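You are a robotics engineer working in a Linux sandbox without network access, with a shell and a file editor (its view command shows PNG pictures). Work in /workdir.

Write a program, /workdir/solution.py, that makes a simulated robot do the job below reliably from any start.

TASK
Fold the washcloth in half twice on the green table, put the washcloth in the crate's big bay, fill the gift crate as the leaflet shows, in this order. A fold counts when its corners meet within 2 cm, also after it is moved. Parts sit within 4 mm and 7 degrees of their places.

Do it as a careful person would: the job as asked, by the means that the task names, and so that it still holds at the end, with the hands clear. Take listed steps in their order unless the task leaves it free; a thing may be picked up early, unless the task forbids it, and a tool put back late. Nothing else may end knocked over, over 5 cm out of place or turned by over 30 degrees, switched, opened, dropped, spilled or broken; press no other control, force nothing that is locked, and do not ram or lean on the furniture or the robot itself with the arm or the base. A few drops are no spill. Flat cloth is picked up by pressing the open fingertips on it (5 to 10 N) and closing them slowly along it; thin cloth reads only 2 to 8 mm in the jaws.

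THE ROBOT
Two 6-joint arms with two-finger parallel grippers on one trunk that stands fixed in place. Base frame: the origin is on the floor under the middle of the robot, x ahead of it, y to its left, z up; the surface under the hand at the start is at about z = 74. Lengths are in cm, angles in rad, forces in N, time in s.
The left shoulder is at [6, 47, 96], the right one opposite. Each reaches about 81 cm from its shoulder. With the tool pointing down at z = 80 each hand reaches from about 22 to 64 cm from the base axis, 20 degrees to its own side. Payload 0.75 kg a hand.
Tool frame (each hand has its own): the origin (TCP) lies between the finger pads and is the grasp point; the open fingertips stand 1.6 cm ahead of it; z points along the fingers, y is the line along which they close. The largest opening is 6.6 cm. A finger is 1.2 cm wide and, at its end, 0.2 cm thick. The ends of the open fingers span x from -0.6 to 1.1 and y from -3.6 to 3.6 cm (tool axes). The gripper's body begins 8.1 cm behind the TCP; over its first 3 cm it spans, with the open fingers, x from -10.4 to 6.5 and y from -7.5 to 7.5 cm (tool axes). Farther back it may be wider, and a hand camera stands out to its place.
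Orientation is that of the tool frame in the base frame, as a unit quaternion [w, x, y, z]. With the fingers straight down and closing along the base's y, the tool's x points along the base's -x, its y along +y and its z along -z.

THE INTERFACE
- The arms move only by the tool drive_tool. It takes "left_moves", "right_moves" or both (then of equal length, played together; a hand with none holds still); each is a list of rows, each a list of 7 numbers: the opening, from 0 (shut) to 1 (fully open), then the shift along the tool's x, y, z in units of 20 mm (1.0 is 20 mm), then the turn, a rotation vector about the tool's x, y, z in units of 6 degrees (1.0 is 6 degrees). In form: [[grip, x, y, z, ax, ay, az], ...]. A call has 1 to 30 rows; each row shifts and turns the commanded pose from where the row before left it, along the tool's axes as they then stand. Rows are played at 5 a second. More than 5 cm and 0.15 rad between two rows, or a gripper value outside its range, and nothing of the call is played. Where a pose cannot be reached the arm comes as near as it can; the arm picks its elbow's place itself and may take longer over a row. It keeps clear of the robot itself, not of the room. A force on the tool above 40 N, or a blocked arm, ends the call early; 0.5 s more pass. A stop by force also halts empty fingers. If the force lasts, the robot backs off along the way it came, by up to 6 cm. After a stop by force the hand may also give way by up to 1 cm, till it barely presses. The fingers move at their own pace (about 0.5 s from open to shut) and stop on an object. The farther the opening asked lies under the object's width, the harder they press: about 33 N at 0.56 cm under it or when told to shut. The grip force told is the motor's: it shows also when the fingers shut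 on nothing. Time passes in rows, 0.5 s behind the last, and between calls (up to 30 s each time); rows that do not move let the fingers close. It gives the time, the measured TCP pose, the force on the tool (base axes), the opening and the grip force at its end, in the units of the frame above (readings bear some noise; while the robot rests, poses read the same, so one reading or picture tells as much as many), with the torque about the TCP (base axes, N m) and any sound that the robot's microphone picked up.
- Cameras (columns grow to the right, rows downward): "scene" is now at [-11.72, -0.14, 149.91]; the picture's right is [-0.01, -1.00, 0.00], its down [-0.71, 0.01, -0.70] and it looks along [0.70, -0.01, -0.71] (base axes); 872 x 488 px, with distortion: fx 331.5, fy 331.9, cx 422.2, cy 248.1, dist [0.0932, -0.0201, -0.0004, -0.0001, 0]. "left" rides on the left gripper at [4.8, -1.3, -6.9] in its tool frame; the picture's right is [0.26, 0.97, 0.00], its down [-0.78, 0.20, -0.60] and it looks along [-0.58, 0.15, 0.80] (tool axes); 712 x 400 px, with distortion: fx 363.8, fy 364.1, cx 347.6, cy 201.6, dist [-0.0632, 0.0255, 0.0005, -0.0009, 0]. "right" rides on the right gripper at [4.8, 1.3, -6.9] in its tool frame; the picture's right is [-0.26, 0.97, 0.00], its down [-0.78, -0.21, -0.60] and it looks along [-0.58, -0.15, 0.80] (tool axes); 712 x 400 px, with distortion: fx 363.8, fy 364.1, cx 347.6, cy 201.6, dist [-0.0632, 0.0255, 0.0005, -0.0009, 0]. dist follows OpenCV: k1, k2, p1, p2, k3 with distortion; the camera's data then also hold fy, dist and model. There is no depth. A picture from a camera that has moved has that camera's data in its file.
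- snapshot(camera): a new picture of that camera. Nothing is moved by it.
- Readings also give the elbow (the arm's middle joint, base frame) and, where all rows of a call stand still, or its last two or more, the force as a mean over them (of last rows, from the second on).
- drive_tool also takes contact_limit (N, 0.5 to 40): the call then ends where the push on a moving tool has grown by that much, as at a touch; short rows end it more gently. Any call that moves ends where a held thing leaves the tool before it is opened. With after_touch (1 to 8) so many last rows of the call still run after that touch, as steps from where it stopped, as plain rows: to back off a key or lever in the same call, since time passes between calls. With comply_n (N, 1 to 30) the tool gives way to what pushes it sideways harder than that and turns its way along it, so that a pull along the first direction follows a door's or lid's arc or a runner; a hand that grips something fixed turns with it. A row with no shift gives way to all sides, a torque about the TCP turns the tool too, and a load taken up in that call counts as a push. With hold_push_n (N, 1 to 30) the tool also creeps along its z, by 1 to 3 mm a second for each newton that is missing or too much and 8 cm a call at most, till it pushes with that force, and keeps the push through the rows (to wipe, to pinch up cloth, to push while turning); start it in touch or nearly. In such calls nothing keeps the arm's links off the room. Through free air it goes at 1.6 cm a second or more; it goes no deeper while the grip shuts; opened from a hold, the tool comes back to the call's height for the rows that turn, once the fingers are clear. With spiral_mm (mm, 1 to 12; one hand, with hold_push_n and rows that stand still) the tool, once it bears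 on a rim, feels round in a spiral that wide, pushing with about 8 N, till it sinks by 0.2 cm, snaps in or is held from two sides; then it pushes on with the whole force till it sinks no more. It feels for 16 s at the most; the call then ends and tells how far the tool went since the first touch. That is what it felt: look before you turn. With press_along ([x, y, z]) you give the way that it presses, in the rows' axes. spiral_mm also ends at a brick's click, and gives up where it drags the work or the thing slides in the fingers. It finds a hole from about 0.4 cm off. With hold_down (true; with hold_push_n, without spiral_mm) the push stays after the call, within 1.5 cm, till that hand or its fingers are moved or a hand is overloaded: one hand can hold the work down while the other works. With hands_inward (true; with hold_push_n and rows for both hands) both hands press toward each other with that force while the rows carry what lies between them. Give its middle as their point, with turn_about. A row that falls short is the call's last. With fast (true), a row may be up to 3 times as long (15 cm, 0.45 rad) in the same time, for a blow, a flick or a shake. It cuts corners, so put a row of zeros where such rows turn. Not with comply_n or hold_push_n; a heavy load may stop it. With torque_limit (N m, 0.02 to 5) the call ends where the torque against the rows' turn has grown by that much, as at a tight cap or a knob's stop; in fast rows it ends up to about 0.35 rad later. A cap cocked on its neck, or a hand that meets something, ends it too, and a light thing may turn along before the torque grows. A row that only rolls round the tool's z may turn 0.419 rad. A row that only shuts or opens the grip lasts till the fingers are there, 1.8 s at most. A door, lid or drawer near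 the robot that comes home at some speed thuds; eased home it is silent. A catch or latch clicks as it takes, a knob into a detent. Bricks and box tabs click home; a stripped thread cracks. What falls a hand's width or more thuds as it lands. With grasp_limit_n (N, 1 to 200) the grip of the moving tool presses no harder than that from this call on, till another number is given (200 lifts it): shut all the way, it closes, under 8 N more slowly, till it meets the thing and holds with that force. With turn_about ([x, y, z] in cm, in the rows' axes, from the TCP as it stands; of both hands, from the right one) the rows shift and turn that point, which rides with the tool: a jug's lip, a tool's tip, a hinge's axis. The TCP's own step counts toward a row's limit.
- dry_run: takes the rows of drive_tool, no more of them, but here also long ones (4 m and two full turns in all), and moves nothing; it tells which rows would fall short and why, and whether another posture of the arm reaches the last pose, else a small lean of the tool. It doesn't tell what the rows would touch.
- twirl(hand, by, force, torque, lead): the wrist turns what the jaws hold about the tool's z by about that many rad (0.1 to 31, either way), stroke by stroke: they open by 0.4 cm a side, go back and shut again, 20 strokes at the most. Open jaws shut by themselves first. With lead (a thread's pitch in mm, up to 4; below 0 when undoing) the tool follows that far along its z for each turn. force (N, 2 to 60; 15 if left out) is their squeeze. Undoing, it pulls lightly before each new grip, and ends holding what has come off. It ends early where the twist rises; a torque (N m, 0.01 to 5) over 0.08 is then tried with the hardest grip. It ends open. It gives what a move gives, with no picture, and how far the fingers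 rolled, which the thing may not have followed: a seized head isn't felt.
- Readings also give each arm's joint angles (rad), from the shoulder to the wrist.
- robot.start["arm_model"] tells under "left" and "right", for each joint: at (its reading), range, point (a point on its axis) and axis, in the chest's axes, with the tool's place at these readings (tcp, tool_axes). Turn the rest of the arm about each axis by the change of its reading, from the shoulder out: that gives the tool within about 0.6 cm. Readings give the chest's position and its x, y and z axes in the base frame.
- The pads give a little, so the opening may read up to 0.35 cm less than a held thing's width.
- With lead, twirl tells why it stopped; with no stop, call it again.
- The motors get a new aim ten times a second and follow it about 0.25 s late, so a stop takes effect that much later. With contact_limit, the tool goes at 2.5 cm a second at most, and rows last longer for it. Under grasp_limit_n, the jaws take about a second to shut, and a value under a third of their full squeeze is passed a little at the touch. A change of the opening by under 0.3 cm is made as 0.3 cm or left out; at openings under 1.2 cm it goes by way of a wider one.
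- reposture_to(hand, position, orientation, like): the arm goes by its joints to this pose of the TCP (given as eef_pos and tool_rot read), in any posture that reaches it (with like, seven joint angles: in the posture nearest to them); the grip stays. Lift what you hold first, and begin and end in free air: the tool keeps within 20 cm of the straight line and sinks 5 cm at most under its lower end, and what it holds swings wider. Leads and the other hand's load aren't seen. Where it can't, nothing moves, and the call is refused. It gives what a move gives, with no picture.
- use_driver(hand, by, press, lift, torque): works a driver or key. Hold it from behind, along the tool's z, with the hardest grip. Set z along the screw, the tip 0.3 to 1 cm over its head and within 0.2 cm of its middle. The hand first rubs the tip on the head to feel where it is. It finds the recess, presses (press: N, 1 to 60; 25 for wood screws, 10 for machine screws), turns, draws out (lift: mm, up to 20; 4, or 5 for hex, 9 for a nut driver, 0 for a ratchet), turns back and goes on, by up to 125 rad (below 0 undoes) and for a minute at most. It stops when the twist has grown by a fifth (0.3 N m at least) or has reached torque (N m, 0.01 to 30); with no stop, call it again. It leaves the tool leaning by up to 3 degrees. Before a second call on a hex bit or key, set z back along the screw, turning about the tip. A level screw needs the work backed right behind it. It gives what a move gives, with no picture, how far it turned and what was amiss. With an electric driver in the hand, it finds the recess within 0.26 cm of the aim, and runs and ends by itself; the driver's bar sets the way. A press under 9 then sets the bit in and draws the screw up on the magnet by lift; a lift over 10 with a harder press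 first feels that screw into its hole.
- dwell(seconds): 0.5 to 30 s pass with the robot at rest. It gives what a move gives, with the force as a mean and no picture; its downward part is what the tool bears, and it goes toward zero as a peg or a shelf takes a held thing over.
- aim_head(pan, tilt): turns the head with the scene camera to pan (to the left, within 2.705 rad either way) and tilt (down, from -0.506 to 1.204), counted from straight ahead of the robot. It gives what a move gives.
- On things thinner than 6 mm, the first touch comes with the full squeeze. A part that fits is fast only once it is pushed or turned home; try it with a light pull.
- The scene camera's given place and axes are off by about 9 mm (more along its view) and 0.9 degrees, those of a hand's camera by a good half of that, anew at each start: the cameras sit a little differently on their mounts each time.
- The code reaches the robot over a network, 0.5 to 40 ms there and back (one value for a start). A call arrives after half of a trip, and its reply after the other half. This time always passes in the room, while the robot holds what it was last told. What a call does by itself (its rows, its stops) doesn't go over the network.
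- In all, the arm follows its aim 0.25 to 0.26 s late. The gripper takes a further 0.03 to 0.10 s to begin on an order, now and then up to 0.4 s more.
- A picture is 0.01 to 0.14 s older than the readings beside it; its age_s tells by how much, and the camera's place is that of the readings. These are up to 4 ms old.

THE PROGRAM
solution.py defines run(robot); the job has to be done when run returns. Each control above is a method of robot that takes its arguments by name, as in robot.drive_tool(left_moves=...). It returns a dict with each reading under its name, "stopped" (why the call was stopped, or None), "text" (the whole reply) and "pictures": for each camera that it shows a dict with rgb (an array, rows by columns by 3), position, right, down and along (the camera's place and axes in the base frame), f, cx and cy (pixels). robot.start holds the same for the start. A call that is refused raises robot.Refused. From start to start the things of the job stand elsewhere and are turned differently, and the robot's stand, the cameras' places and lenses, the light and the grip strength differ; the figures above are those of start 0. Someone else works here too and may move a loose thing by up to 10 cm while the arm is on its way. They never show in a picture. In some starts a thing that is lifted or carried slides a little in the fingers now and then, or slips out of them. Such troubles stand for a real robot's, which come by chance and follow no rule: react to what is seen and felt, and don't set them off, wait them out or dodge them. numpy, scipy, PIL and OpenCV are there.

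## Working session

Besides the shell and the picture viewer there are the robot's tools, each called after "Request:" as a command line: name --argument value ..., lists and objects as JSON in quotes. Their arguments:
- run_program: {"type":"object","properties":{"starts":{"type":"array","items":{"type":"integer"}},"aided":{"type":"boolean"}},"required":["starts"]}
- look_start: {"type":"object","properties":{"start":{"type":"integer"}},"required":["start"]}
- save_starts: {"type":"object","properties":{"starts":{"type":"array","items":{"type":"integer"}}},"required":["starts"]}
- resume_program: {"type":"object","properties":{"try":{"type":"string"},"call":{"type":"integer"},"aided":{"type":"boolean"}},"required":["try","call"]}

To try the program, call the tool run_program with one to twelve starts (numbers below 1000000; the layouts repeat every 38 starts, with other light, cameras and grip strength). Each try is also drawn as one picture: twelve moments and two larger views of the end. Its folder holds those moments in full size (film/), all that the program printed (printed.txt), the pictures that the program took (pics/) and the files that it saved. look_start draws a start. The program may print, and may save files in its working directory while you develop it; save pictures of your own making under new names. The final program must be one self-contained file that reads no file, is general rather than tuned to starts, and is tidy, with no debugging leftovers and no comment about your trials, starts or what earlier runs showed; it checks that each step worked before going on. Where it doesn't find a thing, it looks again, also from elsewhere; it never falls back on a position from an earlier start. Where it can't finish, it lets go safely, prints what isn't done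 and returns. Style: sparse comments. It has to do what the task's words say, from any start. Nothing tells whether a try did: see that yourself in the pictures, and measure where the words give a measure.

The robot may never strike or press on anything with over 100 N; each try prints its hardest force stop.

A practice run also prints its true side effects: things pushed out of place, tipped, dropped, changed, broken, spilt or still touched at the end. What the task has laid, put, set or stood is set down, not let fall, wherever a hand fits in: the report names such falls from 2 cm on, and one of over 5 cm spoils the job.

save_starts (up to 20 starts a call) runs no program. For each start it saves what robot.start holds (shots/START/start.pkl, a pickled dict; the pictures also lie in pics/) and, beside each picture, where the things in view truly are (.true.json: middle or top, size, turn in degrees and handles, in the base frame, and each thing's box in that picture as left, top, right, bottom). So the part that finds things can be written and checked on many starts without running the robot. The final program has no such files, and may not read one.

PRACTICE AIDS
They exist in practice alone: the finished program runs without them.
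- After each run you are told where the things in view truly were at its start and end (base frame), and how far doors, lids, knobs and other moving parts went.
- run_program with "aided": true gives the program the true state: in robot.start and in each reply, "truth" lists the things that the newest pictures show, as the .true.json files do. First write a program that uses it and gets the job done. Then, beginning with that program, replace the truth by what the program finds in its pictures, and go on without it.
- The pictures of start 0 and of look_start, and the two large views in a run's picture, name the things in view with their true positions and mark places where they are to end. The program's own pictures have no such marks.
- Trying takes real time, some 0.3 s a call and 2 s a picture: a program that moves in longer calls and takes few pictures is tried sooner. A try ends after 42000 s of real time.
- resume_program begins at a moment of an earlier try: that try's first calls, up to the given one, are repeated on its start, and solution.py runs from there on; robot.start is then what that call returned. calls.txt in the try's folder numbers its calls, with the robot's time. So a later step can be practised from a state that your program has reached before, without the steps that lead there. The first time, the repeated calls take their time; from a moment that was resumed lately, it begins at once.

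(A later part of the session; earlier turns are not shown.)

```bash
cd /workdir && cat src/g_plates.py
```

```text
from src.f_cloth import *


# The dividers and the card

# Pairs of grips, the left hand's and the right hand's: place along the plate, height, lean
GRIPS = {kind: [[pose((x, 0, z), facing(180, lean)) for x, z, lean in pair] for pair in pairs] for kind, *pairs in (
    ("long", ((-7.9, 3.5, -40), (0.9, 3.9, 12))),
    ("short", ((-5.0, 3.5, -40), (3.3, 3.9, 12)), ((-1.6, 3.8, -40), (3.3, 3.9, 26))),
    ("card", ((-2.2, 3.3, -45), (1.6, 5.4, 20))))}
SEATS = (pose((0, -10.1, 0.6), rz(180)), pose((3.25, -10.1, 0.6), rz(-90)), pose((-3.25, -10.1, 0.6), rz(-90)),
         pose((-10.35, 6.03, 1.2), rz(-90)))
MEETING = pose((34, 0, 80), rz(-90))
SHAPES = {kind: Shape(boxes, step=0.25) for kind, boxes in PLATES.items()}
CLAMPED = (0.2, 0.05, 0.25, 0.008, 0.02, 0.008)
SEATED = (0.15, 0.1, 0.3, 0.01, 0.02, 0.005)


def clamped(grip):
    """A plate's pose in the hand once the pads have squared it."""
    R = rexp(np.cross(grip[:3, 1], Y * np.sign(grip[1, 1]))) @ grip[:3, :3]
    return pose(grip[:3, 3] * (1, 0, 1), R)


def entry(kind):
    """Poses of a plate relative to its seat: one corner goes in first and bears on that end of the slot.
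    The card is also pressed flat against the crate's wall."""
    if kind == "card":
        end, steps = -1, ((-0.6, -0.45, 4.8, 12, 3), (-0.6, -0.45, 3.4, 12, 3), (-0.6, 0.3, 3.4, 12, 3),
                          (-0.6, 0.3, 2.2, 12, 3), (0.3, 0.3, 2.2, 12, 3), (0.55, 0.35, 2.2, 2, 2),
                          (0.5, 0.3, 1.7, -1.5, 1), (0.05, 0.08, 1.2, 0, 0), (0, 0.03, 0.45, 0, 0))
    else:
        tilt = 6 if kind == "long" else 9
        end, steps = 1, ((-0.25, 0, 5.8, tilt, 0), (-0.25, 0, 3.9, tilt, 0), (0.15, 0, 3.8, tilt, 0),
                         (0.22, 0, 3.8, 0, 0), (0, 0, 3.3, 0, 0), (0, 0, -0.1, 0, 0))
    half = PLATES[kind][0][1]
    return [pose((end * (half + x), y, z), rx(roll) @ ry(end * tilt)) @ pose(-end * half * X)
            for x, y, z, tilt, roll in steps]


class Fitting(Folding):
    def holds_plate(self, arm, kind):
        return -0.17 < arm.width - 2 * PLATES[kind][0][3] < 0.15

    def rack_grips(self, index):
        """The plate's frame in the rack, taken from either end, and the pair of grips that the left hand has room for."""
        world, (kind, slot) = self.world, SLOTS[index]
        world.shapes["rack"] = rack_shape(SLOTS[index + 1:])
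        found = [(frame, pair) for least in (0.5, 0.25) for pair in GRIPS[kind] for frame in (slot, slot @ pose(R=rz(180)))
                 for T in [world.place("rack") @ frame @ pair[0]]
                 if self.fits(self.left, [T, T @ pose(-2.5 * Z), T @ pose(-5.5 * Z), shifted(T, 3 * Z)], 2.4, least=least)]
        world.shapes["rack"] = rack_shape(SLOTS[index:])
        if not found:
            raise Trouble("the rack is out of reach")
        return found[0]

    def sees_rack(self):
        """Plates may lean in their slots; then the bare rack is matched."""
        world = self.world
        view, full = world.look(self.left), world.shapes["rack"]
        if world.observe(view, "rack", 0.65):
            return True
        world.shapes["rack"] = rack_shape(())
        found = world.observe(view, "rack")
        world.shapes["rack"] = full
        return found

    def draw_plate(self, index):
        """The left hand takes a plate out of the rack. Gives the grip that this leaves for the right hand."""
        body, world, arm = self.body, self.world, self.left
        kind = SLOTS[index][0]
        for _ in range(5):
            frame, (grip, other) = self.rack_grips(index)
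            arm.opening, planned = 4.5, world.place("rack") @ frame @ grip
            self.travel({arm: planned @ pose(-5.5 * Z)})
            if not self.sees_rack():
                self.survey()
                continue
            T = world.place("rack") @ frame @ grip
            if np.linalg.norm((T - planned)[:3, 3]) > 1:
                continue
            arm.opening = 2.2
            stopped = body.go(arm, T @ pose(-3 * Z), T, step=1.0)
            if not stopped:
                body.settle({arm: T}, 0.15, 2)
                if np.linalg.norm((T - arm.tool())[:3, 3]) < 0.6:
                    break
            self.back_off(arm, 2.4)
        else:
            raise Trouble("the hand does not get to the plate in the rack")
        body.grip(arm, 0, 3)
        body.note("left grip", frame[0, 0], grip[0, 3], untwist(inv(T) @ arm.tool()), arm.width)
        world.hold(arm, SHAPES[kind], clamped(inv(arm.tool()) @ T @ inv(grip)), CLAMPED)
        world.shapes["rack"] = rack_shape(SLOTS[index + 1:])
        world.loosen("rack", 0.05)
        out = arm.line(shifted(T, 1.5 * Z), step=0.5)
        if self.holds_plate(arm, kind):
            body.play({arm: out + arm.line(shifted(T, 5 * Z), start=out[-1], step=2.0)})
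        body.note("drawn", arm.width, self.truth())
        return other

    def hand_over(self, kind, taker, grip, meeting):
        """The other hand takes the held plate by its faces. Tells whether it has it."""
        body, world, giver = self.body, self.world, self.world.holder
        for _ in range(3):
            taker.opening = 4.5
            self.travel({giver: meeting @ inv(world.in_hand()), taker: meeting @ grip @ pose(-6 * Z)}, last=taker)
            if not any([world.observe(world.look(arm), "held", 0.45) for arm in (None, taker)]):
                return False
            if self.plate_off(meeting) > 1.5:
                continue
            if self.clamp(kind, taker, grip):
                self.back_off(giver, min(OPEN, giver.width + 2.1))
                return True
        return False

    def clamp(self, kind, arm, grip):
        """Closes a hand on the faces of the plate before it. Tells whether it holds."""
        body, world = self.body, self.world
        T, arm.opening = world.place("held") @ grip, 2.2
        stopped = body.go(arm, T @ pose(-3 * Z), T, step=1.0)
        if not stopped:
            body.settle({arm: T}, 0.15, 2)
            body.grip(arm, 0, 3)
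        body.note("clamp", arm.name, stopped, untwist(inv(T) @ arm.tool()), arm.width, self.truth())
        if not self.holds_plate(arm, kind):
            self.back_off(arm, 2.4)
            return False
        world.hold(arm, SHAPES[kind], clamped(inv(arm.tool()) @ world.place("held")), CLAMPED)
        return True

    def back_off(self, arm, opening):
        away = arm.line(arm.target() @ pose(-7 * Z), step=1.8)
        self.body.play({arm: [arm.aim] * 2 + away}, {arm: [opening]})

    def plate_off(self, T):
        """How far the held or standing plate is from a pose, at the worst of its points."""
        P = self.world.shapes["held"].P
        return np.linalg.norm(apply(inv(T) @ self.world.place("held"), P) - P, axis=1).max()

    def watch(self, names, *views):
        """Takes in what pictures show of things. Tells whether all were found."""
        return np.any([[self.world.observe(view, name, 0.45) for name in names] for view in views], 0).all()

    def gauge_card(self):
        """The hand that holds the card sees only its edge, so the other one looks at its face."""
        world, ((grip_left, grip_right),) = self.world, GRIPS["card"]
        middle = MEETING @ pose((-1.6, 0, 2.8))
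        self.left.opening = OPEN
        self.travel({self.left: vantage(self.left, middle[:3, 3], (MEETING @ grip_left)[:3, :3], 18),
                     self.right: middle @ pose(R=rx(40)) @ pose(-2.8 * Z) @ grip_right}, last=self.left)
        world.loosen("held", 0.7)
        world.observe(world.look(self.left), "held")
        self.body.note("gauged", self.truth())

    def enter(self, kind, way):
        """Tells whether the hand got to the end of the way."""
        body, arm = self.body, self.right
        body.go(arm, way[0], step=0.5)
        body.settle({arm: way[0]}, 0.1)
        entered = -2 if kind == "card" else -1
        stopped = body.go(arm, *way[1:entered], step=0.35, turn=0.03)
        if not stopped and kind != "card":
            body.settle({arm: way[-2]}, 0.15, 2)
        body.note("entry", stopped, untwist(inv(way[entered - 1]) @ arm.tool()), arm.force)
        if not stopped:
            body.play({arm: arm.line(*way[entered:], step=0.4)}, contact_limit=18)
        body.note("entered", stopped, untwist(inv(way[-1]) @ arm.tool()), arm.force, self.truth())
        return np.linalg.norm((way[-1] - arm.tool())[:3, 3]) < 0.65

    def insert(self, kind, seat):
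        """Lowers the held plate into its slot. Tells whether it is in."""
        body, world, arm = self.body, self.world, self.right
        names = ("crate",) if kind == "card" else ("crate", "held")

        def poses():
            return [world.place("crate") @ seat @ T @ inv(world.in_hand()) for T in entry(kind)]

        for attempt in range(5):
            if kind == "card":
                self.gauge_card()
            above = shifted(poses()[0], 1.0 * Z)
            self.travel({arm: above, self.left: PARK["left"]})
            view = world.look()
            if not self.holds_plate(arm, kind):
                return False
            if not self.watch(names, view, world.look(arm)):
                world.track(view, "crate")
                continue
            body.note("hover", self.truth())
            way = poses()
            if np.linalg.norm((way[0] - above)[:3, 3]) > 2.5:
                continue
            home = self.enter(kind, way)
            if kind != "card":
                found = self.watch(names, world.look(), world.look(arm))
                home = self.plate_off(world.place("crate") @ seat) < 0.9 and (found or home or attempt > 1)
                body.note("seat", found, self.plate_off(world.place("crate") @ seat))
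            if home:
                return True
            body.go(arm, shifted(arm.target(), (above[2, 3] - arm.target()[2, 3]) * Z), step=0.7)
        raise Trouble(f"the {kind} plate does not go in")

    def stands_in(self, kind, T, *arms):
        """Tells whether the cameras show a plate standing free at a pose."""
        self.world.hold(None, SHAPES[kind], T, SEATED)
        seen = any(self.world.observe(self.world.look(arm), "held", 0.45) for arm in arms)
        self.body.note("stands", seen, self.plate_off(T), self.truth())
        return seen and self.plate_off(T) < 0.6


# A plate that has got away

FLIP = pose(R=rz(180))
FLAT = {kind: pose(R=rx(90)) @ pose(-shape.middle) for kind, shape in SHAPES.items()}
LYING = (0.4, 0.6, 0.4, 0.08, 0.04, 0.04)
PINCHED = (0.2, 0.15, 0.2, 0.02, 0.03, 0.03)
# Slots and print, which tell a plate's top from its bottom
MARKS = {"long": list(product((-3.25, 3.25), [0.1], (2.6, 3.1, 3.6))), "short": list(product([0], [0.1], (0.5, 1, 1.5))),
         "card": list(product(np.linspace(-1.6, 1.6, 17), [0.1], (3.8, 4.0, 4.2, 4.4)))}


def floor_at(P, floors):
    """The height of the table, or of one of the floors, under each point."""
    camera = pose((40, 0, 900), DOWN)
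    rays = unit(apply(inv(camera), P))
    return 900 - cast(camera, rays, floors)[0] * rays[:, 2]


def resting(kind, T, floors):
    """The pose in which a lying plate comes to rest from about the pose T."""
    flat = T @ inv(FLAT[kind])
    P = (0.85 * apply(FLAT[kind], SHAPES[kind].P)) @ flat[:3, :3].T
    z, *slope = linprog(X, -np.c_[np.ones(len(P)), P[:, :2]], -floor_at(P + flat[:3, 3], floors), bounds=(None, None)).x
    R = rexp(np.cross(flat[:3, 2], unit(Z - vec(*slope, 0)))) @ flat[:3, :3]
    return pose((*flat[:2, 3], z + PLATES[kind][0][3]), R) @ FLAT[kind]


def locate_plate(view, camera, kind, spots, known):
    """The pose in which a flat plate's colour best fills its outline, or None; known upright things are left out."""
    paints = ("white",) if kind == "card" else ("purple", "pink")
    v, u = np.nonzero(view.mask(*paints))
    rays = view.rays(np.c_[u, v])
    upright = apply(camera, rays * cast(camera, rays, known)[0][:, None])[:, 2] > TABLE + 1.6
    view.label[v[upright], u[upright]] = -1
    spots = spots[view.shows(camera, spots[:, None] + vec(X, Y, -X, -Y), *paints).mean(1) > 0.4]
    rim = np.array([(x, y, 0) for x, y in product((-1, -0.7, -0.35, 0, 0.35, 0.7, 1), repeat=2) if 1 in (abs(x), abs(y))])
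    half, best = apply(FLAT[kind], SHAPES[kind].P).max(0), (0.58, None)
    for yaw in range(0, 180, 3) if len(spots) else ():
        inside, outside = (view.shows(camera, spots[:, None] + (rim * (half + d)) @ rz(yaw).T, *paints).mean(1)
                           for d in ((-0.3, 0.4) if view.arm else (-0.8, 0.6)))
        if (inside - outside).max() > best[0]:
            best = (inside - outside).max(), pose(spots[np.argmax(inside - outside)], rz(yaw)) @ FLAT[kind]
    return best[1]


def edge_grips(kind):
    """Poses of a hand that has a flat plate's edges between its fingertips, each with the width of that grip."""
    places = {"long": [(x, 0, 0, 4.2) for x in (-4.5, 4.5, -7.5, 7.5)], "short": [(x, 0, 0, 4.2) for x in (-2, 2, -4.5, 4.5)],
              "card": [(0, 1.2, 90, 5.0), (1.4, 0, 0, 5.6), (-1.4, 0, 0, 5.6)]}[kind]
    for lean, (x, y, yaw, span), turn in product((0, 10, -10, 20, -20), places, (0, 180)):
        T = tip_pose(vec(x, y, -PLATES[kind][0][3]), facing(yaw + turn, lean))
        yield inv(FLAT[kind]) @ T @ pose(-0.35 * X), span


class Retrieving(Fitting):
    def sees_lying(self, kind):
        """Looks for a plate that lies anywhere, and then along it from above, where a standing one would look thin."""
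        world, shape = self.world, SHAPES[kind]
        floors = [(Shape(boxes), world.place(name)) for name, boxes in (("rack", RACK), ("crate", CRATE))]

        def locate(view, spots):
            spots[:, 2] = floor_at(spots, floors) + 0.3
            return locate_plate(view, world.camera(view), kind, spots, world.solids())

        def rate(T):
            world.hold(None, shape, T, LYING)
            M, _, share, _ = world.match(view, "held")
            face, marks = (view.sample(view.project(apply(M, P))) for P in (0.7 * shape.P + 0.3 * shape.middle, MARKS[kind]))
            self.body.note("rate", T[:3, 3], share, np.linalg.norm(marks - np.median(face, 0), axis=1).mean())
            return share + np.linalg.norm(marks - np.median(face, 0), axis=1).mean() / 100

        scene = world.look()
        T = locate(scene, table_spots(world.front, 70, world.right_end, 60, 0.4))
        if T is None:
            return False
        x, y, _ = middle = apply(T, shape.middle)
        arm = self.left if y > 0 else self.right
        yaw = np.degrees(np.arctan2(T[1, 0], T[0, 0]))
        poses = (vantage(arm, middle, facing(yaw + turn, lean), 25, (0, -0.05))
                 for lean in range(25, -30, -5) for turn in (0, 180, 25, 155, -25, 205))
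        above = next((U for U in poses if self.fits(arm, [U])), None)
        if above is None:
            return False
        arm.opening = OPEN
        self.travel({arm: above})
        view = world.look(arm)
        T = locate(view, table_spots(x - 3, x + 3, y - 3, y + 3, 0.2))
        if T is not None:
            T = resting(kind, T, floors) @ inv(FLAT[kind])
            turns = range(0, 360, 90 if kind == "card" else 180)
            world.hold(None, shape, max((T @ pose(R=rz(turn)) @ FLAT[kind] for turn in turns), key=rate), LYING)
            self.watch(["held"], view, scene)
            T = resting(kind, world.place("held"), floors)
            self.body.note("found", world.place("held")[:3].T, self.plate_off(T), self.truth())
            if self.plate_off(T) < 0.7:
                world.hold(None, shape, T, (0.2, 0.05, 0.2, 0.01, 0.02, 0.005))
        self.park()
        return T is not None

    def pass_plan(self, kind, giver, held):
        """How the other hand can take a plate that is held by its edges, each hand coming from its own side.
        Gives the taker, its pair of grips, the plate's end that these count from, and the meeting; or None."""
        taker, plans = self.left if giver is self.right else self.right, []
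        for roll, yaw, end, pair in product(range(-75, 76, 15), range(0, 360, 15), (pose(), FLIP), GRIPS[kind]):
            meeting = pose((36, 0, 87), rz(yaw) @ rx(roll)) @ pose(-SHAPES[kind].middle)
            poses = {giver: meeting @ inv(held @ end), taker: meeting @ pair[taker is self.right]}
            spread = poses[self.right][1, 2] - poses[self.left][1, 2]
            if spread > 0.5 and all(arm.reaches(T, 0.1) and arm.reaches(T @ pose(-7 * Z)) for arm, T in poses.items()):
                plans.append((spread, poses, (taker, pair, end, meeting)))
        for _, poses, plan in sorted(plans, key=lambda entry: -entry[0]):
            if apart(*(arm.hull(arm.joints(T), 2.4 if arm is taker else 6) for arm, T in poses.items())) > 0.5:
                return plan
        return None

    def pinch_edges(self, kind, arm, grip, span):
        """Presses the fingertips down on either side of the lying plate and lifts it. Tells whether they hold."""
        body, world = self.body, self.world
        T = world.place("held") @ grip
        body.go(arm, T @ pose(-0.8 * Z), step=1.0)
        body.settle({arm: T @ pose(-0.8 * Z)}, 0.1)
        if not body.play({arm: arm.line(T, step=0.3) + [arm.joints(T)] * 3}, hold_push_n=4):
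            body.grip(arm, 0, 4, hold_push_n=3)
        body.note("edges", untwist(inv(T) @ arm.tool()), arm.width)
        if abs(arm.width - span + 0.15) > 0.4:
            body.grip(arm, min(OPEN, span + 1.4))
        body.go(arm, shifted(T, 1.5 * Z), shifted(T, 4 * Z), step=0.8)
        body.anchor(arm)
        body.note("edges lifted", arm.width, self.truth())
        if abs(arm.width - span + 0.15) > 0.4:
            return False
        world.hold(arm, SHAPES[kind], inv(grip), PINCHED)
        return True

    def approach(self, arm, grip, opening):
        """Tells whether the hand, from just before its grip, sees the plate where it was."""
        before, arm.opening = self.world.place("held"), opening
        self.travel({arm: before @ grip @ pose(-6 * Z)})
        return self.world.observe(self.world.look(arm), "held", 0.35) and self.plate_off(before) < 1.5

    def take_lying(self, index):
        """One hand lifts the plate by its edges and the other takes it by its faces. Gives the right hand's grip."""
        world, kind = self.world, SLOTS[index][0]
        for arm, (grip, span) in product(self.arms, edge_grips(kind)):
            T, opening = world.place("held") @ grip, min(OPEN, span + 1.4)
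            if self.fits(arm, [T @ pose(-0.7 * Z), T @ pose(-6 * Z), shifted(T, 4 * Z)], opening, least=0.15):
                plan = self.pass_plan(kind, arm, inv(grip))
                if plan:
                    break
        else:
            raise Trouble(f"the fallen {kind} plate is out of reach")
        taker, pair, end, meeting = plan
        if self.approach(arm, grip, opening) and self.pinch_edges(kind, arm, grip, span):
            world.hold(arm, SHAPES[kind], world.in_hand() @ end, PINCHED)
            if self.hand_over(kind, taker, pair[taker is self.right], meeting):
                self.park(arm)
        return pair[1]

    def take_again(self, index):
        """Draws a plate out of the crate that stands there amiss."""
        world, arm, kind = self.world, self.right, SLOTS[index][0]
        seat, grip = world.place("crate") @ SEATS[index], GRIPS[kind][0][1]
        world.hold(None, SHAPES[kind], seat, (0.4, 0.5, 0.8, 0.1, 0.07, 0.03))
        world.observe(world.look(), "held", 0.45)
        if self.plate_off(seat) < 4 and self.approach(arm, grip, 4.5) and self.clamp(kind, arm, grip):
            self.body.go(arm, seat @ pose(6 * Z) @ inv(world.in_hand()), step=0.6, turn=0.03)
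        return grip

    def pack_plate(self, index):
        world, kind, seat = self.world, SLOTS[index][0], SEATS[index]
        take = standing = self.draw_plate
        for _ in range(6):
            try:
                grip = take(index)
                if world.holder is self.left and self.holds_plate(self.left, kind):
                    self.hand_over(kind, self.right, grip, MEETING @ pose(-grip[0, 3] * X))
                inserted = world.holder is self.right and self.holds_plate(self.right, kind) and self.insert(kind, seat)
            except Slip:
                inserted = False
            arm = world.holder
            if arm and not inserted and arm.width > 0.04:
                raise Trouble(f"the {kind} plate does not show in the hand")
            world.drop()
            if arm:
                self.back_off(arm, 1.4)
            if arm is self.right:
                standing = self.take_again
                if self.stands_in(kind, world.place("crate") @ seat, arm, None):
                    world.drop()
                    world.shapes["crate"] = Shape(world.shapes["crate"].boxes + boxes_at(seat, PLATES[kind]))
                    return
            world.drop()
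            self.survey()
            take = self.take_lying if self.sees_lying(kind) else standing
        raise Trouble(f"the {kind} plate has got away")
```

```bash
cd /workdir && cat src/a_base.py src/b_vision.py
```

```text
from itertools import product

import numpy as np
import cv2
from scipy.optimize import linprog
from scipy.spatial import cKDTree
from scipy.spatial.transform import Rotation
from scipy.stats import theilslopes

TABLE = 74.0
DOWN = np.diag([-1.0, 1.0, -1.0])
SIDE = {"left": 1.0, "right": -1.0}
X, Y, Z = np.eye(3)


def vec(*v):
    return np.array(v, float)


def unit(v):
    return v / (np.linalg.norm(v, axis=-1, keepdims=True) + 1e-12)


def rexp(v):
    return cv2.Rodrigues(np.asarray(v, float))[0]


def rlog(R):
    return Rotation.from_matrix(R).as_rotvec()


def rx(deg):
    return rexp(X * np.radians(deg))


def ry(deg):
    return rexp(Y * np.radians(deg))


def rz(deg):
    return rexp(Z * np.radians(deg))


def pose(p=(0, 0, 0), R=np.eye(3)):
    T = np.eye(4)
    T[:3, :3], T[:3, 3] = R, p
    return T


def inv(T):
    return pose(-T[:3, :3].T @ T[:3, 3], T[:3, :3].T)


def apply(T, P):
    return np.asarray(P, float) @ T[:3, :3].T + T[:3, 3]


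def twist(v):
    return pose(v[:3], rexp(v[3:]))


def untwist(T):
    return np.r_[T[:3, 3], rlog(T[:3, :3])]


def shifted(T, d):
    return pose(T[:3, 3] + d, T[:3, :3])


def blend(A, B, t):
    R = A[:3, :3] @ rexp(t * rlog(A[:3, :3].T @ B[:3, :3]))
    return pose(A[:3, 3] + t * (B[:3, 3] - A[:3, 3]), R)
from src.a_base import *


# Pictures and edge fitting

PAINT = {
    "table": ((112, 156, 135),) * 2,
    "wood": ((208, 180, 135), (128, 96, 58)),
    "rack": ((165, 132, 95), (100, 76, 50)),
    "purple": ((118, 76, 116), (68, 38, 64)),
    "card": ((225, 222, 212), (165, 160, 150)),
    "brass": ((190, 150, 45), (105, 80, 22)),
    "cloth": ((222, 196, 62), (170, 145, 40)),
    "orange": ((235, 140, 55), (170, 90, 25)),
    "blue": ((75, 120, 200), (35, 70, 140)),
    "pink": ((232, 150, 190), (165, 95, 125)),
    "green": ((80, 165, 95), (42, 105, 55)),
    "white": ((232, 236, 238), (165, 170, 168)),
    "black": ((62, 66, 72), (28, 31, 33)),
    "finger": ((30, 32, 32),) * 2,
}


# Log red/green, log blue/green, and the range of log brightness, all against the table's colour
TONES = (("table", 0, 0, -0.9, 0.4), ("cloth", 0.41, -0.87, -1.2, 0.5), ("cloth", 0.36, -0.6, -0.8, 0.5),
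         ("wood", 0.46, -0.23, -1.0, 0.5), ("orange", 0.78, -0.75, -0.9, 0.3), ("orange", 0.66, -0.34, 0, 0.4),
         ("blue", -0.3, 0.57, -0.9, 0.1), ("pink", 0.65, 0.28, -0.35, 0.6), ("purple", 0.62, 0.33, -1.6, -0.45),
         ("green", -0.31, -0.35, -1.0, 0.1), ("white", 0.24, 0.1, -0.05, 0.9), ("black", 0.2, 0.15, -2.5, -0.6))


def tones(img):
    log = np.log(img + 2)
    return np.stack([log[..., 0] - log[..., 1], log[..., 2] - log[..., 1], log.mean(-1)], -1)


class View:
    """One picture with its lens; points are in the camera's own frame."""

    def __init__(self, picture):
        self.rgb = np.ascontiguousarray(picture["rgb"][..., :3])
        self.h, self.w = self.rgb.shape[:2]
        self.f = vec(picture["f"], picture.get("fy", picture["f"]))
        self.c = vec(picture["cx"], picture["cy"]) - 0.5
        self.dist = np.array(picture.get("dist", np.zeros(5)), float)
        U, _, V = np.linalg.svd(np.array([picture["right"], picture["down"], picture["along"]], float).T)
        self.told = pose(picture["position"], U @ V)
        self.img = self.rgb.astype(np.float32)
        self.free = np.ones((self.h, self.w), bool)
        self.label = self.arm = None

    def cover(self, P):
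        """Leaves out what lies behind a convex body."""
        uv = self.project(P[np.hypot(P[:, 0], P[:, 1]) < 1.7 * P[:, 2]])
        if len(uv) > 2:
            mask, hull = np.zeros((self.h, self.w), np.uint8), cv2.convexHull(uv.round().astype(np.int32))
            cv2.fillConvexPoly(mask, hull, 1)
            self.free &= cv2.polylines(mask, [hull], True, 1, 6) == 0

    def table_tone(self):
        """The table's colour, from the part of it within reach, and how much of that shows."""
        P = np.stack(np.meshgrid(np.arange(28, 85.0), np.arange(-55, 45.0), [TABLE]), -1).reshape(-1, 3)
        C = apply(inv(self.told), P)
        uv = self.project(C)
        tone = tones(self.sample(uv[self.sees(uv) & (C[:, 2] > 2)], cv2.blur(self.img, (3, 3))))
        middle = vec(-0.3, -0.14, 4.8)
        for width in (0.17, 0.1, 0.06):
            m = (np.abs(tone - middle) < (width, width, 0.7)).all(1)
            middle = np.median(tone[m], 0) if m.any() else middle
        return middle, m.sum()

    def sort_colours(self, table):
        tone = tones(cv2.GaussianBlur(self.img, (0, 0), 0.8)) - table.astype(np.float32)
        gap = np.array([np.hypot(np.hypot(tone[..., 0] - a, tone[..., 1] - b),
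                                 0.5 * (tone[..., 2] - np.clip(tone[..., 2], low, high)))
                        for _, a, b, low, high in TONES])
        self.label = np.where((gap.min(0) < 0.25) & self.free, gap.argmin(0), -1)

    def shows(self, camera, P, *paints):
        """For points in the base frame: 1 where the picture has one of the paints."""
        C = apply(inv(camera), P)
        uv = self.project(C)
        return self.sample(uv, self.mask(*paints).astype(np.float32)) * (self.sees(uv, 0) & (C[..., 2] > 1))

    def mask(self, *paints):
        return np.isin(self.label, [i for i, tone in enumerate(TONES) if tone[0] in paints])

    def project(self, P):
        P = np.asarray(P, float)
        n = P[..., :2] / np.maximum(P[..., 2:], 1e-3)
        r2 = np.minimum((n * n).sum(-1), 3.0)
        k1, k2, p1, p2, k3 = self.dist
        x, y = np.clip(n[..., 0], -2, 2), np.clip(n[..., 1], -2, 2)
        skew = np.stack([2 * p1 * x * y + p2 * (r2 + 2 * x * x), p1 * (r2 + 2 * y * y) + 2 * p2 * x * y], -1)
        return (n * (1 + r2 * (k1 + r2 * (k2 + r2 * k3)))[..., None] + skew) * self.f + self.c

    def rays(self, uv):
        uv = np.asarray(uv, float)
        d = np.concatenate([(uv - self.c) / self.f, np.ones(uv.shape[:-1] + (1,))], -1)
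        for _ in range(8):
            d[..., :2] += 0.9 * (uv - self.project(d)) / self.f
        return unit(d)

    def sees(self, uv, margin=3):
        u, v = uv[..., 0], uv[..., 1]
        inside = (u > margin) & (v > margin) & (u < self.w - 1 - margin) & (v < self.h - 1 - margin)
        return inside & self.free[np.clip(v, 0, self.h - 1).astype(int), np.clip(u, 0, self.w - 1).astype(int)]

    def sample(self, uv, img=None):
        img = self.img if img is None else img
        flat = np.asarray(uv, np.float32).reshape(-1, 2)
        n = len(flat)
        grid = np.zeros((-(-max(n, 1) // 512) * 512, 2), np.float32)
        grid[:n] = flat
        out = cv2.remap(img, grid.reshape(-1, 512, 2), None, cv2.INTER_LINEAR, borderMode=cv2.BORDER_REPLICATE)
        return out.reshape((-1,) + img.shape[2:])[:n].reshape(uv.shape[:-1] + img.shape[2:])


class Shape:
    """Boxes (x0, x1, y0, y1, z0, z1, paint) and upright cylinders (radius, z0, z1, paint)."""

    def __init__(self, boxes=(), tubes=(), step=0.5):
        self.boxes, self.tubes = list(boxes), list(tubes)
        P, D = [np.zeros((0, 3))], [np.zeros((0, 3))]
        for box in self.boxes:
            span = np.reshape(box[:6], (3, 2)).astype(float)
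            for a in range(3):
                length = span[a, 1] - span[a, 0]
                n = max(1, int(round(length / step)))
                for u in span[(a + 1) % 3]:
                    for v in span[(a + 2) % 3]:
                        p = np.zeros((n, 3))
                        p[:, a] = span[a, 0] + (np.arange(n) + 0.5) * length / n
                        p[:, (a + 1) % 3], p[:, (a + 2) % 3] = u, v
                        P.append(p)
                        D.append(np.tile(np.eye(3)[a], (n, 1)))
        feet = []
        for r, z0, z1, _ in self.tubes:
            a = np.linspace(0, 2 * np.pi, int(2 * np.pi * r / step) + 1)[1:]
            P.append(np.c_[r * np.cos(a), r * np.sin(a), np.full(len(a), z1)])
            D.append(np.c_[-np.sin(a), np.cos(a), 0 * a])
            feet.append(P[-1] + Z * (z0 - z1))
        self.P, self.D, self.step = np.vstack(P), np.vstack(D), step
        self.hull = np.vstack(P + feet)
        self.middle = (self.hull.min(0) + self.hull.max(0)) / 2
        self.radius = np.linalg.norm(self.hull - self.middle, axis=1).max()

    def edges(self, eye):
        P, D = [self.P], [self.D]
        for r, z0, z1, _ in self.tubes:
            d = np.hypot(eye[0], eye[1])
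            z = np.arange(z0 + self.step / 2, z1, self.step)
            for s in (-1, 1) if d > r else ():
                a = np.arctan2(eye[1], eye[0]) + s * np.arccos(r / d)
                P.append(np.c_[np.full(len(z), r * np.cos(a)), np.full(len(z), r * np.sin(a)), z])
                D.append(np.tile(Z, (len(z), 1)))
        return np.vstack(P), np.vstack(D)

    def distance(self, P):
        """Signed distance from each point to the nearest solid."""
        gaps = [np.abs(P - np.reshape(b[:6], (3, 2)).mean(1)) - np.ptp(np.reshape(b[:6], (3, 2)), axis=1) / 2
                for b in self.boxes]
        gaps += [np.c_[np.hypot(P[:, 0], P[:, 1]) - r, np.abs(P[:, 2] - (z0 + z1) / 2) - (z1 - z0) / 2]
                 for r, z0, z1, _ in self.tubes]
        return np.min([np.linalg.norm(np.maximum(g, 0), axis=1) + np.minimum(g.max(1), 0) for g in gaps], 0)

    def hits(self, o, d):
        """Yields depth, face axis and paint of each solid along the rays."""
        d = np.where(np.abs(d) < 1e-9, 1e-9, d)
        for box in self.boxes:
            a, b = (np.array(box[0:6:2]) - o) / d, (np.array(box[1:6:2]) - o) / d
            near = np.minimum(a, b)
            t = near.max(1)
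            yield np.where((t < np.maximum(a, b).min(1)) & (t > 0), t, np.inf), near.argmax(1), box[6]
        for r, z0, z1, paint in self.tubes:
            A, B = (d[:, :2] ** 2).sum(1), d[:, :2] @ o[:2]
            disc = B * B - A * (o[:2] @ o[:2] - r * r)
            root = np.sqrt(np.maximum(disc, 0))
            a, b = (z0 - o[2]) / d[:, 2], (z1 - o[2]) / d[:, 2]
            side, cap = (-B - root) / A, np.minimum(a, b)
            t = np.maximum(side, cap)
            hit = (disc > 0) & (t > 0) & (t < np.minimum((root - B) / A, np.maximum(a, b)))
            yield np.where(hit, t, np.inf), np.where(cap > side, 2, 0), paint


def cast(camera, rays, scene):
    """Depth, expected colour and index of the thing that each ray meets first."""
    down = (rays @ camera[:3, :3].T)[:, 2]
    depth = np.where(down < -1e-3, (TABLE - camera[2, 3]) / np.minimum(down, -1e-3), 1e3) + 0.02
    colour = np.tile(vec(*PAINT["table"][0]), (len(rays), 1))
    index = np.full(len(rays), -1)
    for k, (shape, T) in enumerate(scene):
        M = inv(T) @ camera
        for t, axis, paint in shape.hits(M[:3, 3], rays @ M[:3, :3].T):
            m = t < depth
            depth[m], index[m] = t[m], k
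            colour[m] = np.array(PAINT[paint])[(np.abs(T[2, axis[m]]) < 0.7).astype(int)]
    return depth, colour, index


def image_normals(view, P, D):
    uv = view.project(P)
    t = unit(view.project(P + 0.01 * D) - uv)
    return uv, np.stack([-t[:, 1], t[:, 0]], -1)


def visible_edges(view, camera, shape, T, others=()):
    """Edge points of a shape that should show, with the colour step across each and its width in pixels."""
    M = inv(camera) @ T
    P, D = shape.edges(inv(M)[:3, 3])
    C = apply(M, P)
    uv, n = image_normals(view, C, D @ M[:3, :3].T)
    height = apply(T, P)[:, 2] - TABLE
    m = (C[:, 2] > 2) & view.sees(uv) & (height > min(0.7, height.max() - 0.5))
    P, D, C, uv, n = P[m], D[m], C[m], uv[m], n[m]
    scene = [(shape, T), *others]
    (d0, c0, i0), (d1, c1, i1) = (cast(camera, view.rays(uv + s * 0.4 * n), scene) for s in (-1, 1))
    far = np.linalg.norm(C, axis=1)
    slack = (0.8 if shape.tubes else 0.25) + 0.015 * far
    own = ((i0 == 0) & (np.abs(d0 - far) < slack)) | ((i1 == 0) & (np.abs(d1 - far) < slack))
    m = own & (np.minimum(d0, d1) > far - slack) & (np.linalg.norm(c1 - c0, axis=1) > 25)
    return P[m], D[m], (c1 - c0)[m], np.maximum(1, (0.05 if shape.tubes else 0) * view.f[0] / far[m])


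def find_steps(view, uv, n, step, reach):
    """Offset along each normal to the expected colour step, and how clear it is."""
    s = np.arange(-reach - 2, reach + 2.01, 0.5)
    line = uv[:, None] + s[:, None] * n[:, None]
    t = np.stack([n[:, 1], -n[:, 0]], -1)[:, None]
    profile = sum(view.sample(line + k * t) for k in (-2, -1, 0, 1, 2)) / 5
    slope = profile[:, 3:] + profile[:, 2:-1] - profile[:, 1:-2] - profile[:, :-3]
    s = (s[1:-2] + s[2:-1]) / 2
    size = np.linalg.norm(step, axis=1)
    along = np.einsum("ijk,ik->ij", slope, step / size[:, None])
    g = (along - 0.5 * np.sqrt(np.maximum((slope ** 2).sum(-1) - along ** 2, 0))) / size[:, None]
    peak = (g[:, 1:-1] >= g[:, :-2]) & (g[:, 1:-1] > g[:, 2:])
    merit = np.where(peak, np.minimum(g[:, 1:-1], 0.6) * np.exp(-0.7 * (s[1:-1] / reach) ** 2), -1)
    i, k = np.arange(len(uv)), merit.argmax(1) + 1
    a, b, c = along[i, k - 1], along[i, k], along[i, k + 1]
    offset = s[k] + 0.5 * np.clip(0.5 * (a - c) / np.minimum(a - 2 * b + c, -1e-6), -1, 1)
    good = (merit.max(1) > 0) & view.sees(uv + offset[:, None] * n)
    return offset, np.where(good, np.clip((g[i, k] - 0.06) / 0.25, 0, 1), 0)


def edge_terms(view, M, edges, reach):
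    """Pixel offsets of the edges, their weights, and their slopes against a twist of the shape."""
    P, D, step, width = edges
    R = M[:3, :3]
    C = apply(M, P)
    uv, n = image_normals(view, C, D @ R.T)
    offset, clear = find_steps(view, uv, n * width[:, None], step, reach)
    G = np.stack([((view.project(C + 0.01 * R[:, a]) - uv) * n).sum(1) * 100 / width for a in range(3)], -1)
    return offset, clear, np.c_[G, np.cross(P, G)]


def fit_edges(view, M, edges, cov, reaches=(8, 5, 3, 2, 2), expected=None):
    """Refines a shape's pose M in the camera; cov is the doubt about the expected pose, in the shape's frame.
    Gives the pose, the information that the picture holds on it and the share of edges found."""
    start, prior = M if expected is None else expected, np.linalg.inv(cov)
    info, share = np.zeros((6, 6)), 0.0
    if len(edges[0]) < 6:
        return M, info, share
    for reach in reaches:
        offset, clear, J = edge_terms(view, M, edges, reach)
        x0, x = untwist(inv(start) @ M), np.zeros(6)
        for scale in (reach / 2, reach / 4, reach / 4):
            w = clear / (1 + ((offset - J @ x) / scale) ** 2) ** 2 / (0.35 * reach) ** 2
            info = (J * w[:, None]).T @ J
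            x = np.linalg.solve(info + prior, J.T @ (w * offset) - prior @ x0)
        M = M @ twist(x)
        share = np.mean((clear > 0.15) & (np.abs(offset - J @ x) < 1.0))
    return M, info, share


def search_edges(view, M, edges, cov, count=6):
    """Poses within cov at which the picture shows most of the expected colour steps."""
    rng = np.random.default_rng(0)
    pick = rng.permutation(len(edges[0]))[:160]
    P, D, step = (e[pick] for e in edges[:3])
    _, n = image_normals(view, apply(M, P), D @ M[:3, :3].T)
    step = unit(step).astype(np.float32)
    root = np.linalg.cholesky(cov)
    spread = np.median(np.std([view.project(apply(M @ twist(root @ z), P)) for z in rng.normal(size=(20, 6))], 0))
    zs = rng.normal(size=(2500, 6)) * 1.2
    for blur, width in ((spread / 5, 0.3), (spread / 9, 0.15), (spread / 16, 0.07), (spread / 25, 0)):
        blur = max(blur, 1.0)
        soft = cv2.GaussianBlur(view.img, (0, 0), blur * 0.7)
        x = zs @ root.T
        C = np.einsum("kij,nj->kni", Rotation.from_rotvec(x[:, 3:]).as_matrix(), P) + x[:, None, :3]
        uv = view.project(apply(M, C))
        g = view.sample(uv + blur * n, soft) - view.sample(uv - blur * n, soft)
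        along = (g * step).sum(-1)
        match = np.clip(along - 0.5 * np.sqrt(np.maximum((g * g).sum(-1) - along ** 2, 0)), -15, 40) / 40
        score = (match * view.sees(uv)).mean(1) - 0.002 * (zs * zs).sum(1)
        zs = zs[np.argsort(-score)]
        if width:
            zs = np.vstack([zs[:40], np.repeat(zs[:40], 25, 0) + width * rng.normal(size=(1000, 6))])
    keep = [zs[0]]
    for z in zs[1:200]:
        if len(keep) < count and min(np.linalg.norm(z - k) for k in keep) > 0.8:
            keep.append(z)
    return [M @ twist(root @ z) for z in keep]


def match_shape(view, shape, T, expected, cov, others=(), reach=8):
    """Fits a shape that stands at T and is expected, with doubt cov, at a pose in the camera."""
    def edges(M):
        return visible_edges(view, T @ inv(M), shape, T, others)

    first = edges(expected)
    if len(first[0]) < 12:
        return expected, np.zeros((6, 6)), 0.0
    best = fit_edges(view, expected, first, cov, (reach, 0.6 * reach, 3, 2, 2))
    if best[2] < 0.8:
        for M in search_edges(view, expected, first, cov):
            best = max(best, fit_edges(view, M, edges(M), cov, expected=expected), key=lambda fit: fit[2])
    M, (P, D, step, width) = best[0], edges(best[0])
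    if shape.tubes:
        # Round things mirror and shade, so the colour steps are taken as they come.
        uv, n = image_normals(view, apply(M, P), D @ M[:3, :3].T)
        soft, n = cv2.blur(view.img, (3, 3)), 2.5 * n * width[:, None]
        step = 90 * unit(view.sample(uv + n, soft) - view.sample(uv - n, soft) + 1e-3)
    return fit_edges(view, M, (P, D, step, width), cov, (3, 2, 2), expected)
```

```bash
cd /workdir && cat src/c_robot.py
```

```text
from src.b_vision import *


# Arms

LOW = vec(-3.054, -1.815, 0.035, -3.054, -1.833, -3.054)
HIGH = vec(3.054, 1.222, 3.107, 3.054, 2.199, 3.054)
EASY_LOW = vec(-1.7, -1.3, 0.5, -2.6, 0.3, -2.93)
EASY_HIGH = vec(1.7, 1.15, 2.8, 2.6, 2.12, 2.93)
UPPER, FORE, HAND = vec(5.955, 0, 30), 30.0, 19.97
OPEN = 6.6
FINGER_LINES = (((0.877, 0.244, 1.45), (1.62, 1.802, -2.2)), ((0.3, -0.016, 1.516), (-0.3, -0.013, 1.494)),
                ((-0.139, -0.005, 1.45), (-1.956, 0.496, -3.6)))
FINGER_HULLS = (
    [(0.85, -0.02, 1.55), (0.85, 0.25, 1.55), (-0.2, -0.02, 1.55), (-0.2, 0.25, 1.55), (1.7, 1.95, -2.5),
     (1.9, 0.45, -3.6), (1.9, 2.3, -3.6), (-2.6, 0.6, -5.4), (-2.6, 2.3, -5.4)],
    [(x, y, z) for y in (0.45, 2.55) for x, z in ((1.9, -3.6), (2.6, -4.35), (2.9, -5.2), (2.7, -6.2), (-2.6, -6.2))])


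def prism(outline, half, step=1.2):
    """Points round an outline in x and z, drawn out to either side in y."""
    corners = np.array(outline, float)
    rim = np.vstack([np.linspace(a, b, int(np.linalg.norm(b - a) / step) + 1, endpoint=False)
                     for a, b in zip(corners, np.roll(corners, -1, 0))])
    return np.array([(x, y, z) for x, z in rim for y in np.linspace(-half, half, int(2 * half / step) + 2)])


FINGER = np.array([(x, y, z) for z in np.linspace(1.6, -8, 17)
                   for x in np.linspace(np.interp(-z, (-1.6, 3.6, 5), (-0.4, -2.4, -2.8)),
                                        np.interp(-z, (-1.6, 2.4, 3.6), (0.9, 1.9, 2.9)), 4)
                   for y in np.linspace(np.interp(-z, (0, 3.6), (0, 0.4)), np.interp(-z, (-1.6, 3.6), (0.27, 2.5)), 4)])
PALM = (prism([(-2.7, -8.1), (2.8, -8.1), (2.8, -10.7), (-2.7, -10.7)], 7.5),
        prism([(2.8, -8.3), (4.3, -7.6), (5.3, -6.8), (6.6, -8.2), (5.5, -9.4), (2.8, -9.2)], 2.2),
        prism([(-3.2, -11), (-6.2, -11.4), (-10.4, -9.7), (-11.4, -12), (-7.3, -14), (-3.2, -14)], 2.3))


class Trouble(Exception):
    pass


class Slip(Trouble):
    pass


def shoulder(name):
    return vec(6, 47 * SIDE[name], 96)


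def links(name, q):
    s = -SIDE[name]
    T = pose(shoulder(name), rexp(Z * s * q[0]))
    out = [T]
    for p, turn in ((0 * Z, Y * q[1]), (UPPER, Y * q[2]), (FORE * Z, Z * s * q[3]), (0 * Z, Y * q[4]),
                    (HAND * Z, Z * s * q[5])):
        T = T @ pose(p, rexp(turn))
        out.append(T)
    return out


def forward(name, q):
    return links(name, q)[-1]


def inverse(name, T):
    s = -SIDE[name]
    w = T[:3, 3] - HAND * T[:3, 2] - shoulder(name)
    upper, bend = np.linalg.norm(UPPER), np.arctan2(UPPER[0], UPPER[2])
    c = (w @ w - upper ** 2 - FORE ** 2) / (2 * upper * FORE)
    elbow = np.arccos(np.clip(c, -1, 1))
    lean = np.arctan2(np.hypot(w[0], w[1]), w[2]) - np.arctan2(FORE * np.sin(elbow), upper + FORE * np.cos(elbow))
    pan = np.arctan2(w[1], w[0])
    W = (rexp(Z * pan) @ rexp(Y * (lean + elbow))).T @ T[:3, :3]
    return vec(s * pan, lean - bend, elbow + bend, s * np.arctan2(W[1, 2], W[0, 2]),
               np.arccos(np.clip(W[2, 2], -1, 1)), s * np.arctan2(W[2, 1], -W[2, 0]))


def slopes(f, n, h=1e-4):
    """Twist of the pose f(x), in its own frame, for each part of x near 0."""
    back = inv(f(np.zeros(n)))
    return np.array([untwist(back @ f(h * e)) for e in np.eye(n)]).T / h


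class Arm:
    """An arm whose poses are true ones: the readings' errors, once estimated, are taken out."""

    def __init__(self, name):
        self.name, self.side = name, SIDE[name]
        self.error = np.zeros(18)
        along, right = unit(vec(-0.577, 0.153 * self.side, 0.802)), unit(vec(0.256 * self.side, 0.967, 0))
        down = unit(np.cross(along, right))
        self.mount = pose((4.76, -1.26 * self.side, -7.0), np.c_[np.cross(down, along), down, along])
        self.way, self.trim = np.zeros(6), np.zeros(6)
        self.opening = OPEN
        self.travel, self.load = np.zeros(6), np.zeros((0, 3))
        self.q = self.aim = self.command = self.width = self.force = None
        self.lost = True

    def read(self, reply):
        q = np.delete(np.array(reply[self.name + "_joint angles"], float), 2)
        T = forward(self.name, q)
        J = T[:3, :3] @ slopes(lambda d: forward(self.name, q + d), 6)[:3]
        self.q = q + J.T @ np.linalg.solve(J @ J.T + 100 * np.eye(3), reply[self.name + "_eef_pos"] - T[:3, 3])
        self.width = reply[self.name + "_grip_width"]
        self.force = np.array(reply[self.name + "_wrist_force"], float)

    def base(self, error):
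        return pose(shoulder(self.name)) @ twist(error[:6]) @ pose(-shoulder(self.name))

    def tool(self, q=None, error=None):
        error = self.error if error is None else error
        return self.base(error) @ forward(self.name, (self.q if q is None else q) + error[6:12] + error[12:])

    def camera(self):
        return self.tool() @ self.mount

    def target(self):
        return self.tool(self.aim)

    def joints(self, T):
        return inverse(self.name, inv(self.base(self.error)) @ T) - self.error[6:12] - self.error[12:]

    def reaches(self, T, spare=0.0):
        q = self.joints(T)
        return bool((q > EASY_LOW + spare).all() and (q < EASY_HIGH - spare).all())

    def stretch(self, q):
        return np.linalg.norm((links(self.name, q)[3][:3, 3] - shoulder(self.name))[:2])

    def order(self, q):
        """The pose to command so that the joints, with their sag and friction, come to q."""
        reach = self.stretch(q)
        sag = vec(0, -0.45 * reach, -5.5, 0, -3, 0)
        friction = vec(1.6, 0.8 + 0.23 * reach, 5.3, 2.6, 3.5, 2.0)
        self.way = np.where(np.abs(q - self.aim) > 7e-4, np.sign(q - self.aim), self.way)
        self.travel += np.abs(q - self.aim)
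        self.aim = q
        return forward(self.name, np.clip(q + (sag + friction * self.way) / 1000 + self.trim, LOW + 0.02, HIGH - 0.02))

    def line(self, *poses, start=None, step=3.0, turn=0.1):
        """Joint angles, a row apart, along straight lines through the poses."""
        start = self.aim if start is None else start
        path, A = [], self.tool(start)
        for B in poses:
            d = untwist(inv(A) @ B)
            n = int(max(np.linalg.norm(d[:3]) / step, np.linalg.norm(d[3:]) / turn)) + 1
            path += [self.joints(blend(A, B, (i + 1) / n)) for i in range(n)]
            A = B
        steps = np.abs(np.diff([start, *path], axis=0))
        if steps.max() > 0.6 or np.min(path, 0)[2] < 0.25 or (np.abs(np.array(path)[:, [3, 5]]) > 3.03).any():
            raise Trouble(f"the {self.name} arm cannot follow a path")
        return path

    def swing(self, goal, start=None, step=3.0, turn=0.1):
        """Joint angles, a row apart, as the joints turn evenly to those of goal."""
        start = self.aim if start is None else start
        T = [self.tool(start + (goal - start) * t) for t in np.linspace(0, 1, 7)]
        d = np.array([untwist(inv(a) @ b) for a, b in zip(T, T[1:])])
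        n = int(6 * max(np.linalg.norm(d[:, :3], axis=1).max() / step, np.linalg.norm(d[:, 3:], axis=1).max() / turn))
        return [start + (goal - start) * t for t in np.linspace(0, 1, n + 2)[1:]]

    def eased(self, path):
        """Far out, the shoulder stalls unless it rises slowly."""
        rows = []
        for a, b in zip([self.aim, *path], path):
            n = int(max(0, a[1] - b[1]) / np.interp(self.stretch(a), (48, 53, 56), (0.15, 0.04, 0.018))) + 1
            rows += list(np.linspace(a, b, n + 1)[1:])
        return rows

    def finger_points(self, points, width=None):
        half = Y * (self.width if width is None else width) / 2
        return [(np.array(points, float) + half) * (1, s, 1) for s in (-1, 1)]

    def hull(self, q, width=None):
        """Points of the hand and forearm, each with a radius, in the base frame."""
        frames = [self.base(self.error) @ T for T in links(self.name, q + self.error[6:12] + self.error[12:])]
        P = apply(frames[5], np.vstack([*self.finger_points(FINGER, self.opening if width is None else width),
                                        *PALM, self.load]))
        wrist = frames[3][:3, 3]
        spine = np.vstack([np.linspace(apply(frames[5], -13 * Z), wrist, 3), np.linspace(wrist, frames[2][:3, 3], 9)])
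        return np.vstack([P, spine]), np.r_[np.zeros(len(P)), 3.5, 4.0, np.full(len(spine) - 2, 4.5)]

    def mask_fingers(self, view):
        for hull in FINGER_HULLS:
            for P in self.finger_points(hull):
                C = apply(inv(self.mount), P)
                C[:, 2] = np.maximum(C[:, 2], 0.3)
                view.cover((C[:, None] + np.linspace(0, 1, 9)[:, None, None, None] * (C[None] - C[:, None])).reshape(-1, 3))

    def mask_arm(self, view, camera):
        """Leaves this arm out of another camera's picture."""
        frames = [inv(camera) @ self.base(self.error) @ T for T in links(self.name, self.q + self.error[6:12])]
        for P in (*self.finger_points(FINGER), *PALM):
            view.cover(apply(frames[5], P))
        joints = [apply(frames[5], -12 * Z), *(frames[i][:3, 3] for i in (3, 2, 1))]
        ball = 4.5 * unit(np.array(list(product((-1, 0, 1), repeat=3)), float))
        for a, b in zip(joints, joints[1:]):
            view.cover((np.linspace(a, b, 6)[:, None] + ball).reshape(-1, 3))

    def fit_mount(self, view):
        """Finds how the camera sits on the hand from the outline of the open fingers."""
        view.free[:] = True
        P, D, step = [], [], []
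        for (a, b), n, sign in zip(np.array(FINGER_LINES), (30, 8, 30), (-1, 1, 1)):
            for s, p in zip((-1, 1), self.finger_points(a + np.linspace(0.03, 1, n)[:, None] * (b - a))):
                P.append(p)
                D.append(np.tile(unit(b - a) * (1, s, 1), (n, 1)))
                step.append(np.full((n, 3), 60.0 * s * sign))
        edges = np.vstack(P), np.vstack(D), np.vstack(step), np.ones(sum(map(len, P)))
        J = slopes(lambda d: inv(self.mount @ twist(d)), 6)
        cov = J @ np.diag(vec(0.4, 0.4, 0.65, 0.006, 0.006, 0.006) ** 2) @ J.T
        nominal = inv(self.mount)
        fits = [fit_edges(view, M, edges, cov) for M in search_edges(view, nominal, edges, cov)]
        M, _, share = max(fits, key=lambda fit: fit[2])
        if share > 0.7:
            self.mount = inv(fit_edges(view, M, edges, cov, (2, 1.5, 1), nominal)[0])
        return share > 0.7


class Body:
    """Moves both arms."""

    def __init__(self, robot):
        self.robot = robot
        self.left, self.right = self.arms = Arm("left"), Arm("right")
        for arm in self.arms:
            arm.read(robot.start)
            arm.aim, arm.command = arm.q, forward(arm.name, arm.q)

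    def note(self, *words):
        pass

    def call(self, control, **arguments):
        reply = getattr(self.robot, control)(**arguments)
        for arm in self.arms:
            arm.read(reply)
        return reply

    def anchor(self, arm):
        """Rows are relative; a move by the joints sets the commanded pose anew. Failing that, it is estimated."""
        arm.aim, arm.trim = arm.q, np.zeros(6)
        T = arm.command = arm.order(arm.q)
        x, y, z, w = Rotation.from_matrix(T[:3, :3]).as_quat().tolist()
        try:
            self.call("reposture_to", hand=arm.name, position=T[:3, 3].tolist(), orientation=[w, x, y, z])
        except self.robot.Refused:
            arm.lost = True
        else:
            arm.lost = False

    def play(self, paths, openings=None, **options):
        """Plays joint paths of one or both arms together. Gives why it stopped early, or None."""
        count = max(map(len, paths.values()))
        for first in range(0, count, 30):
            moves = {}
            for arm, path in paths.items():
                rows = moves[arm.name + "_moves"] = []
                for i in range(first, min(first + 30, count)):
                    if openings and arm in openings:
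                        arm.opening = openings[arm][min(i, len(openings[arm]) - 1)]
                    T = arm.order(path[min(i, len(path) - 1)])
                    d = untwist(inv(arm.command) @ T)
                    d /= max(1, np.linalg.norm(d[:3]) / 4.9, np.linalg.norm(d[3:]) / 0.148)
                    arm.command = arm.command @ twist(d)
                    rows.append(np.r_[np.clip(arm.opening / OPEN, 0, 1), d[:3] / 2, d[3:] / np.radians(6)].tolist())
            stopped = self.call("drive_tool", **moves, **options)["stopped"]
            for arm in paths:
                if stopped or np.abs(arm.q - arm.aim).max() > 0.15:
                    arm.aim, arm.command, arm.lost = arm.q, forward(arm.name, arm.q), True
                    stopped = stopped or "fell short"
            if stopped:
                return stopped
        return None

    def go(self, arm, *poses, step=3.0, turn=0.1):
        return self.play({arm: arm.line(*poses, step=step, turn=turn)})

    def settle(self, goals, within=0.1, tries=4):
        """In free air, trims the commands until the tools rest at their goals."""
        for _ in range(tries):
            paths = {}
            for arm, T in goals.items():
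                miss = untwist(inv(arm.tool()) @ T)
                if np.linalg.norm(miss[:3]) + 8 * np.linalg.norm(miss[3:]) > within:
                    arm.trim = np.clip(arm.trim + np.clip(arm.aim - arm.q, -0.02, 0.02), -0.04, 0.04)
                    arm.aim = arm.q
                    paths[arm] = arm.line(T)
            if not paths or self.play(paths):
                return

    def grip(self, arm, opening, rows=2, **options):
        return self.play({arm: [arm.aim] * rows}, {arm: [opening]}, **options)
```

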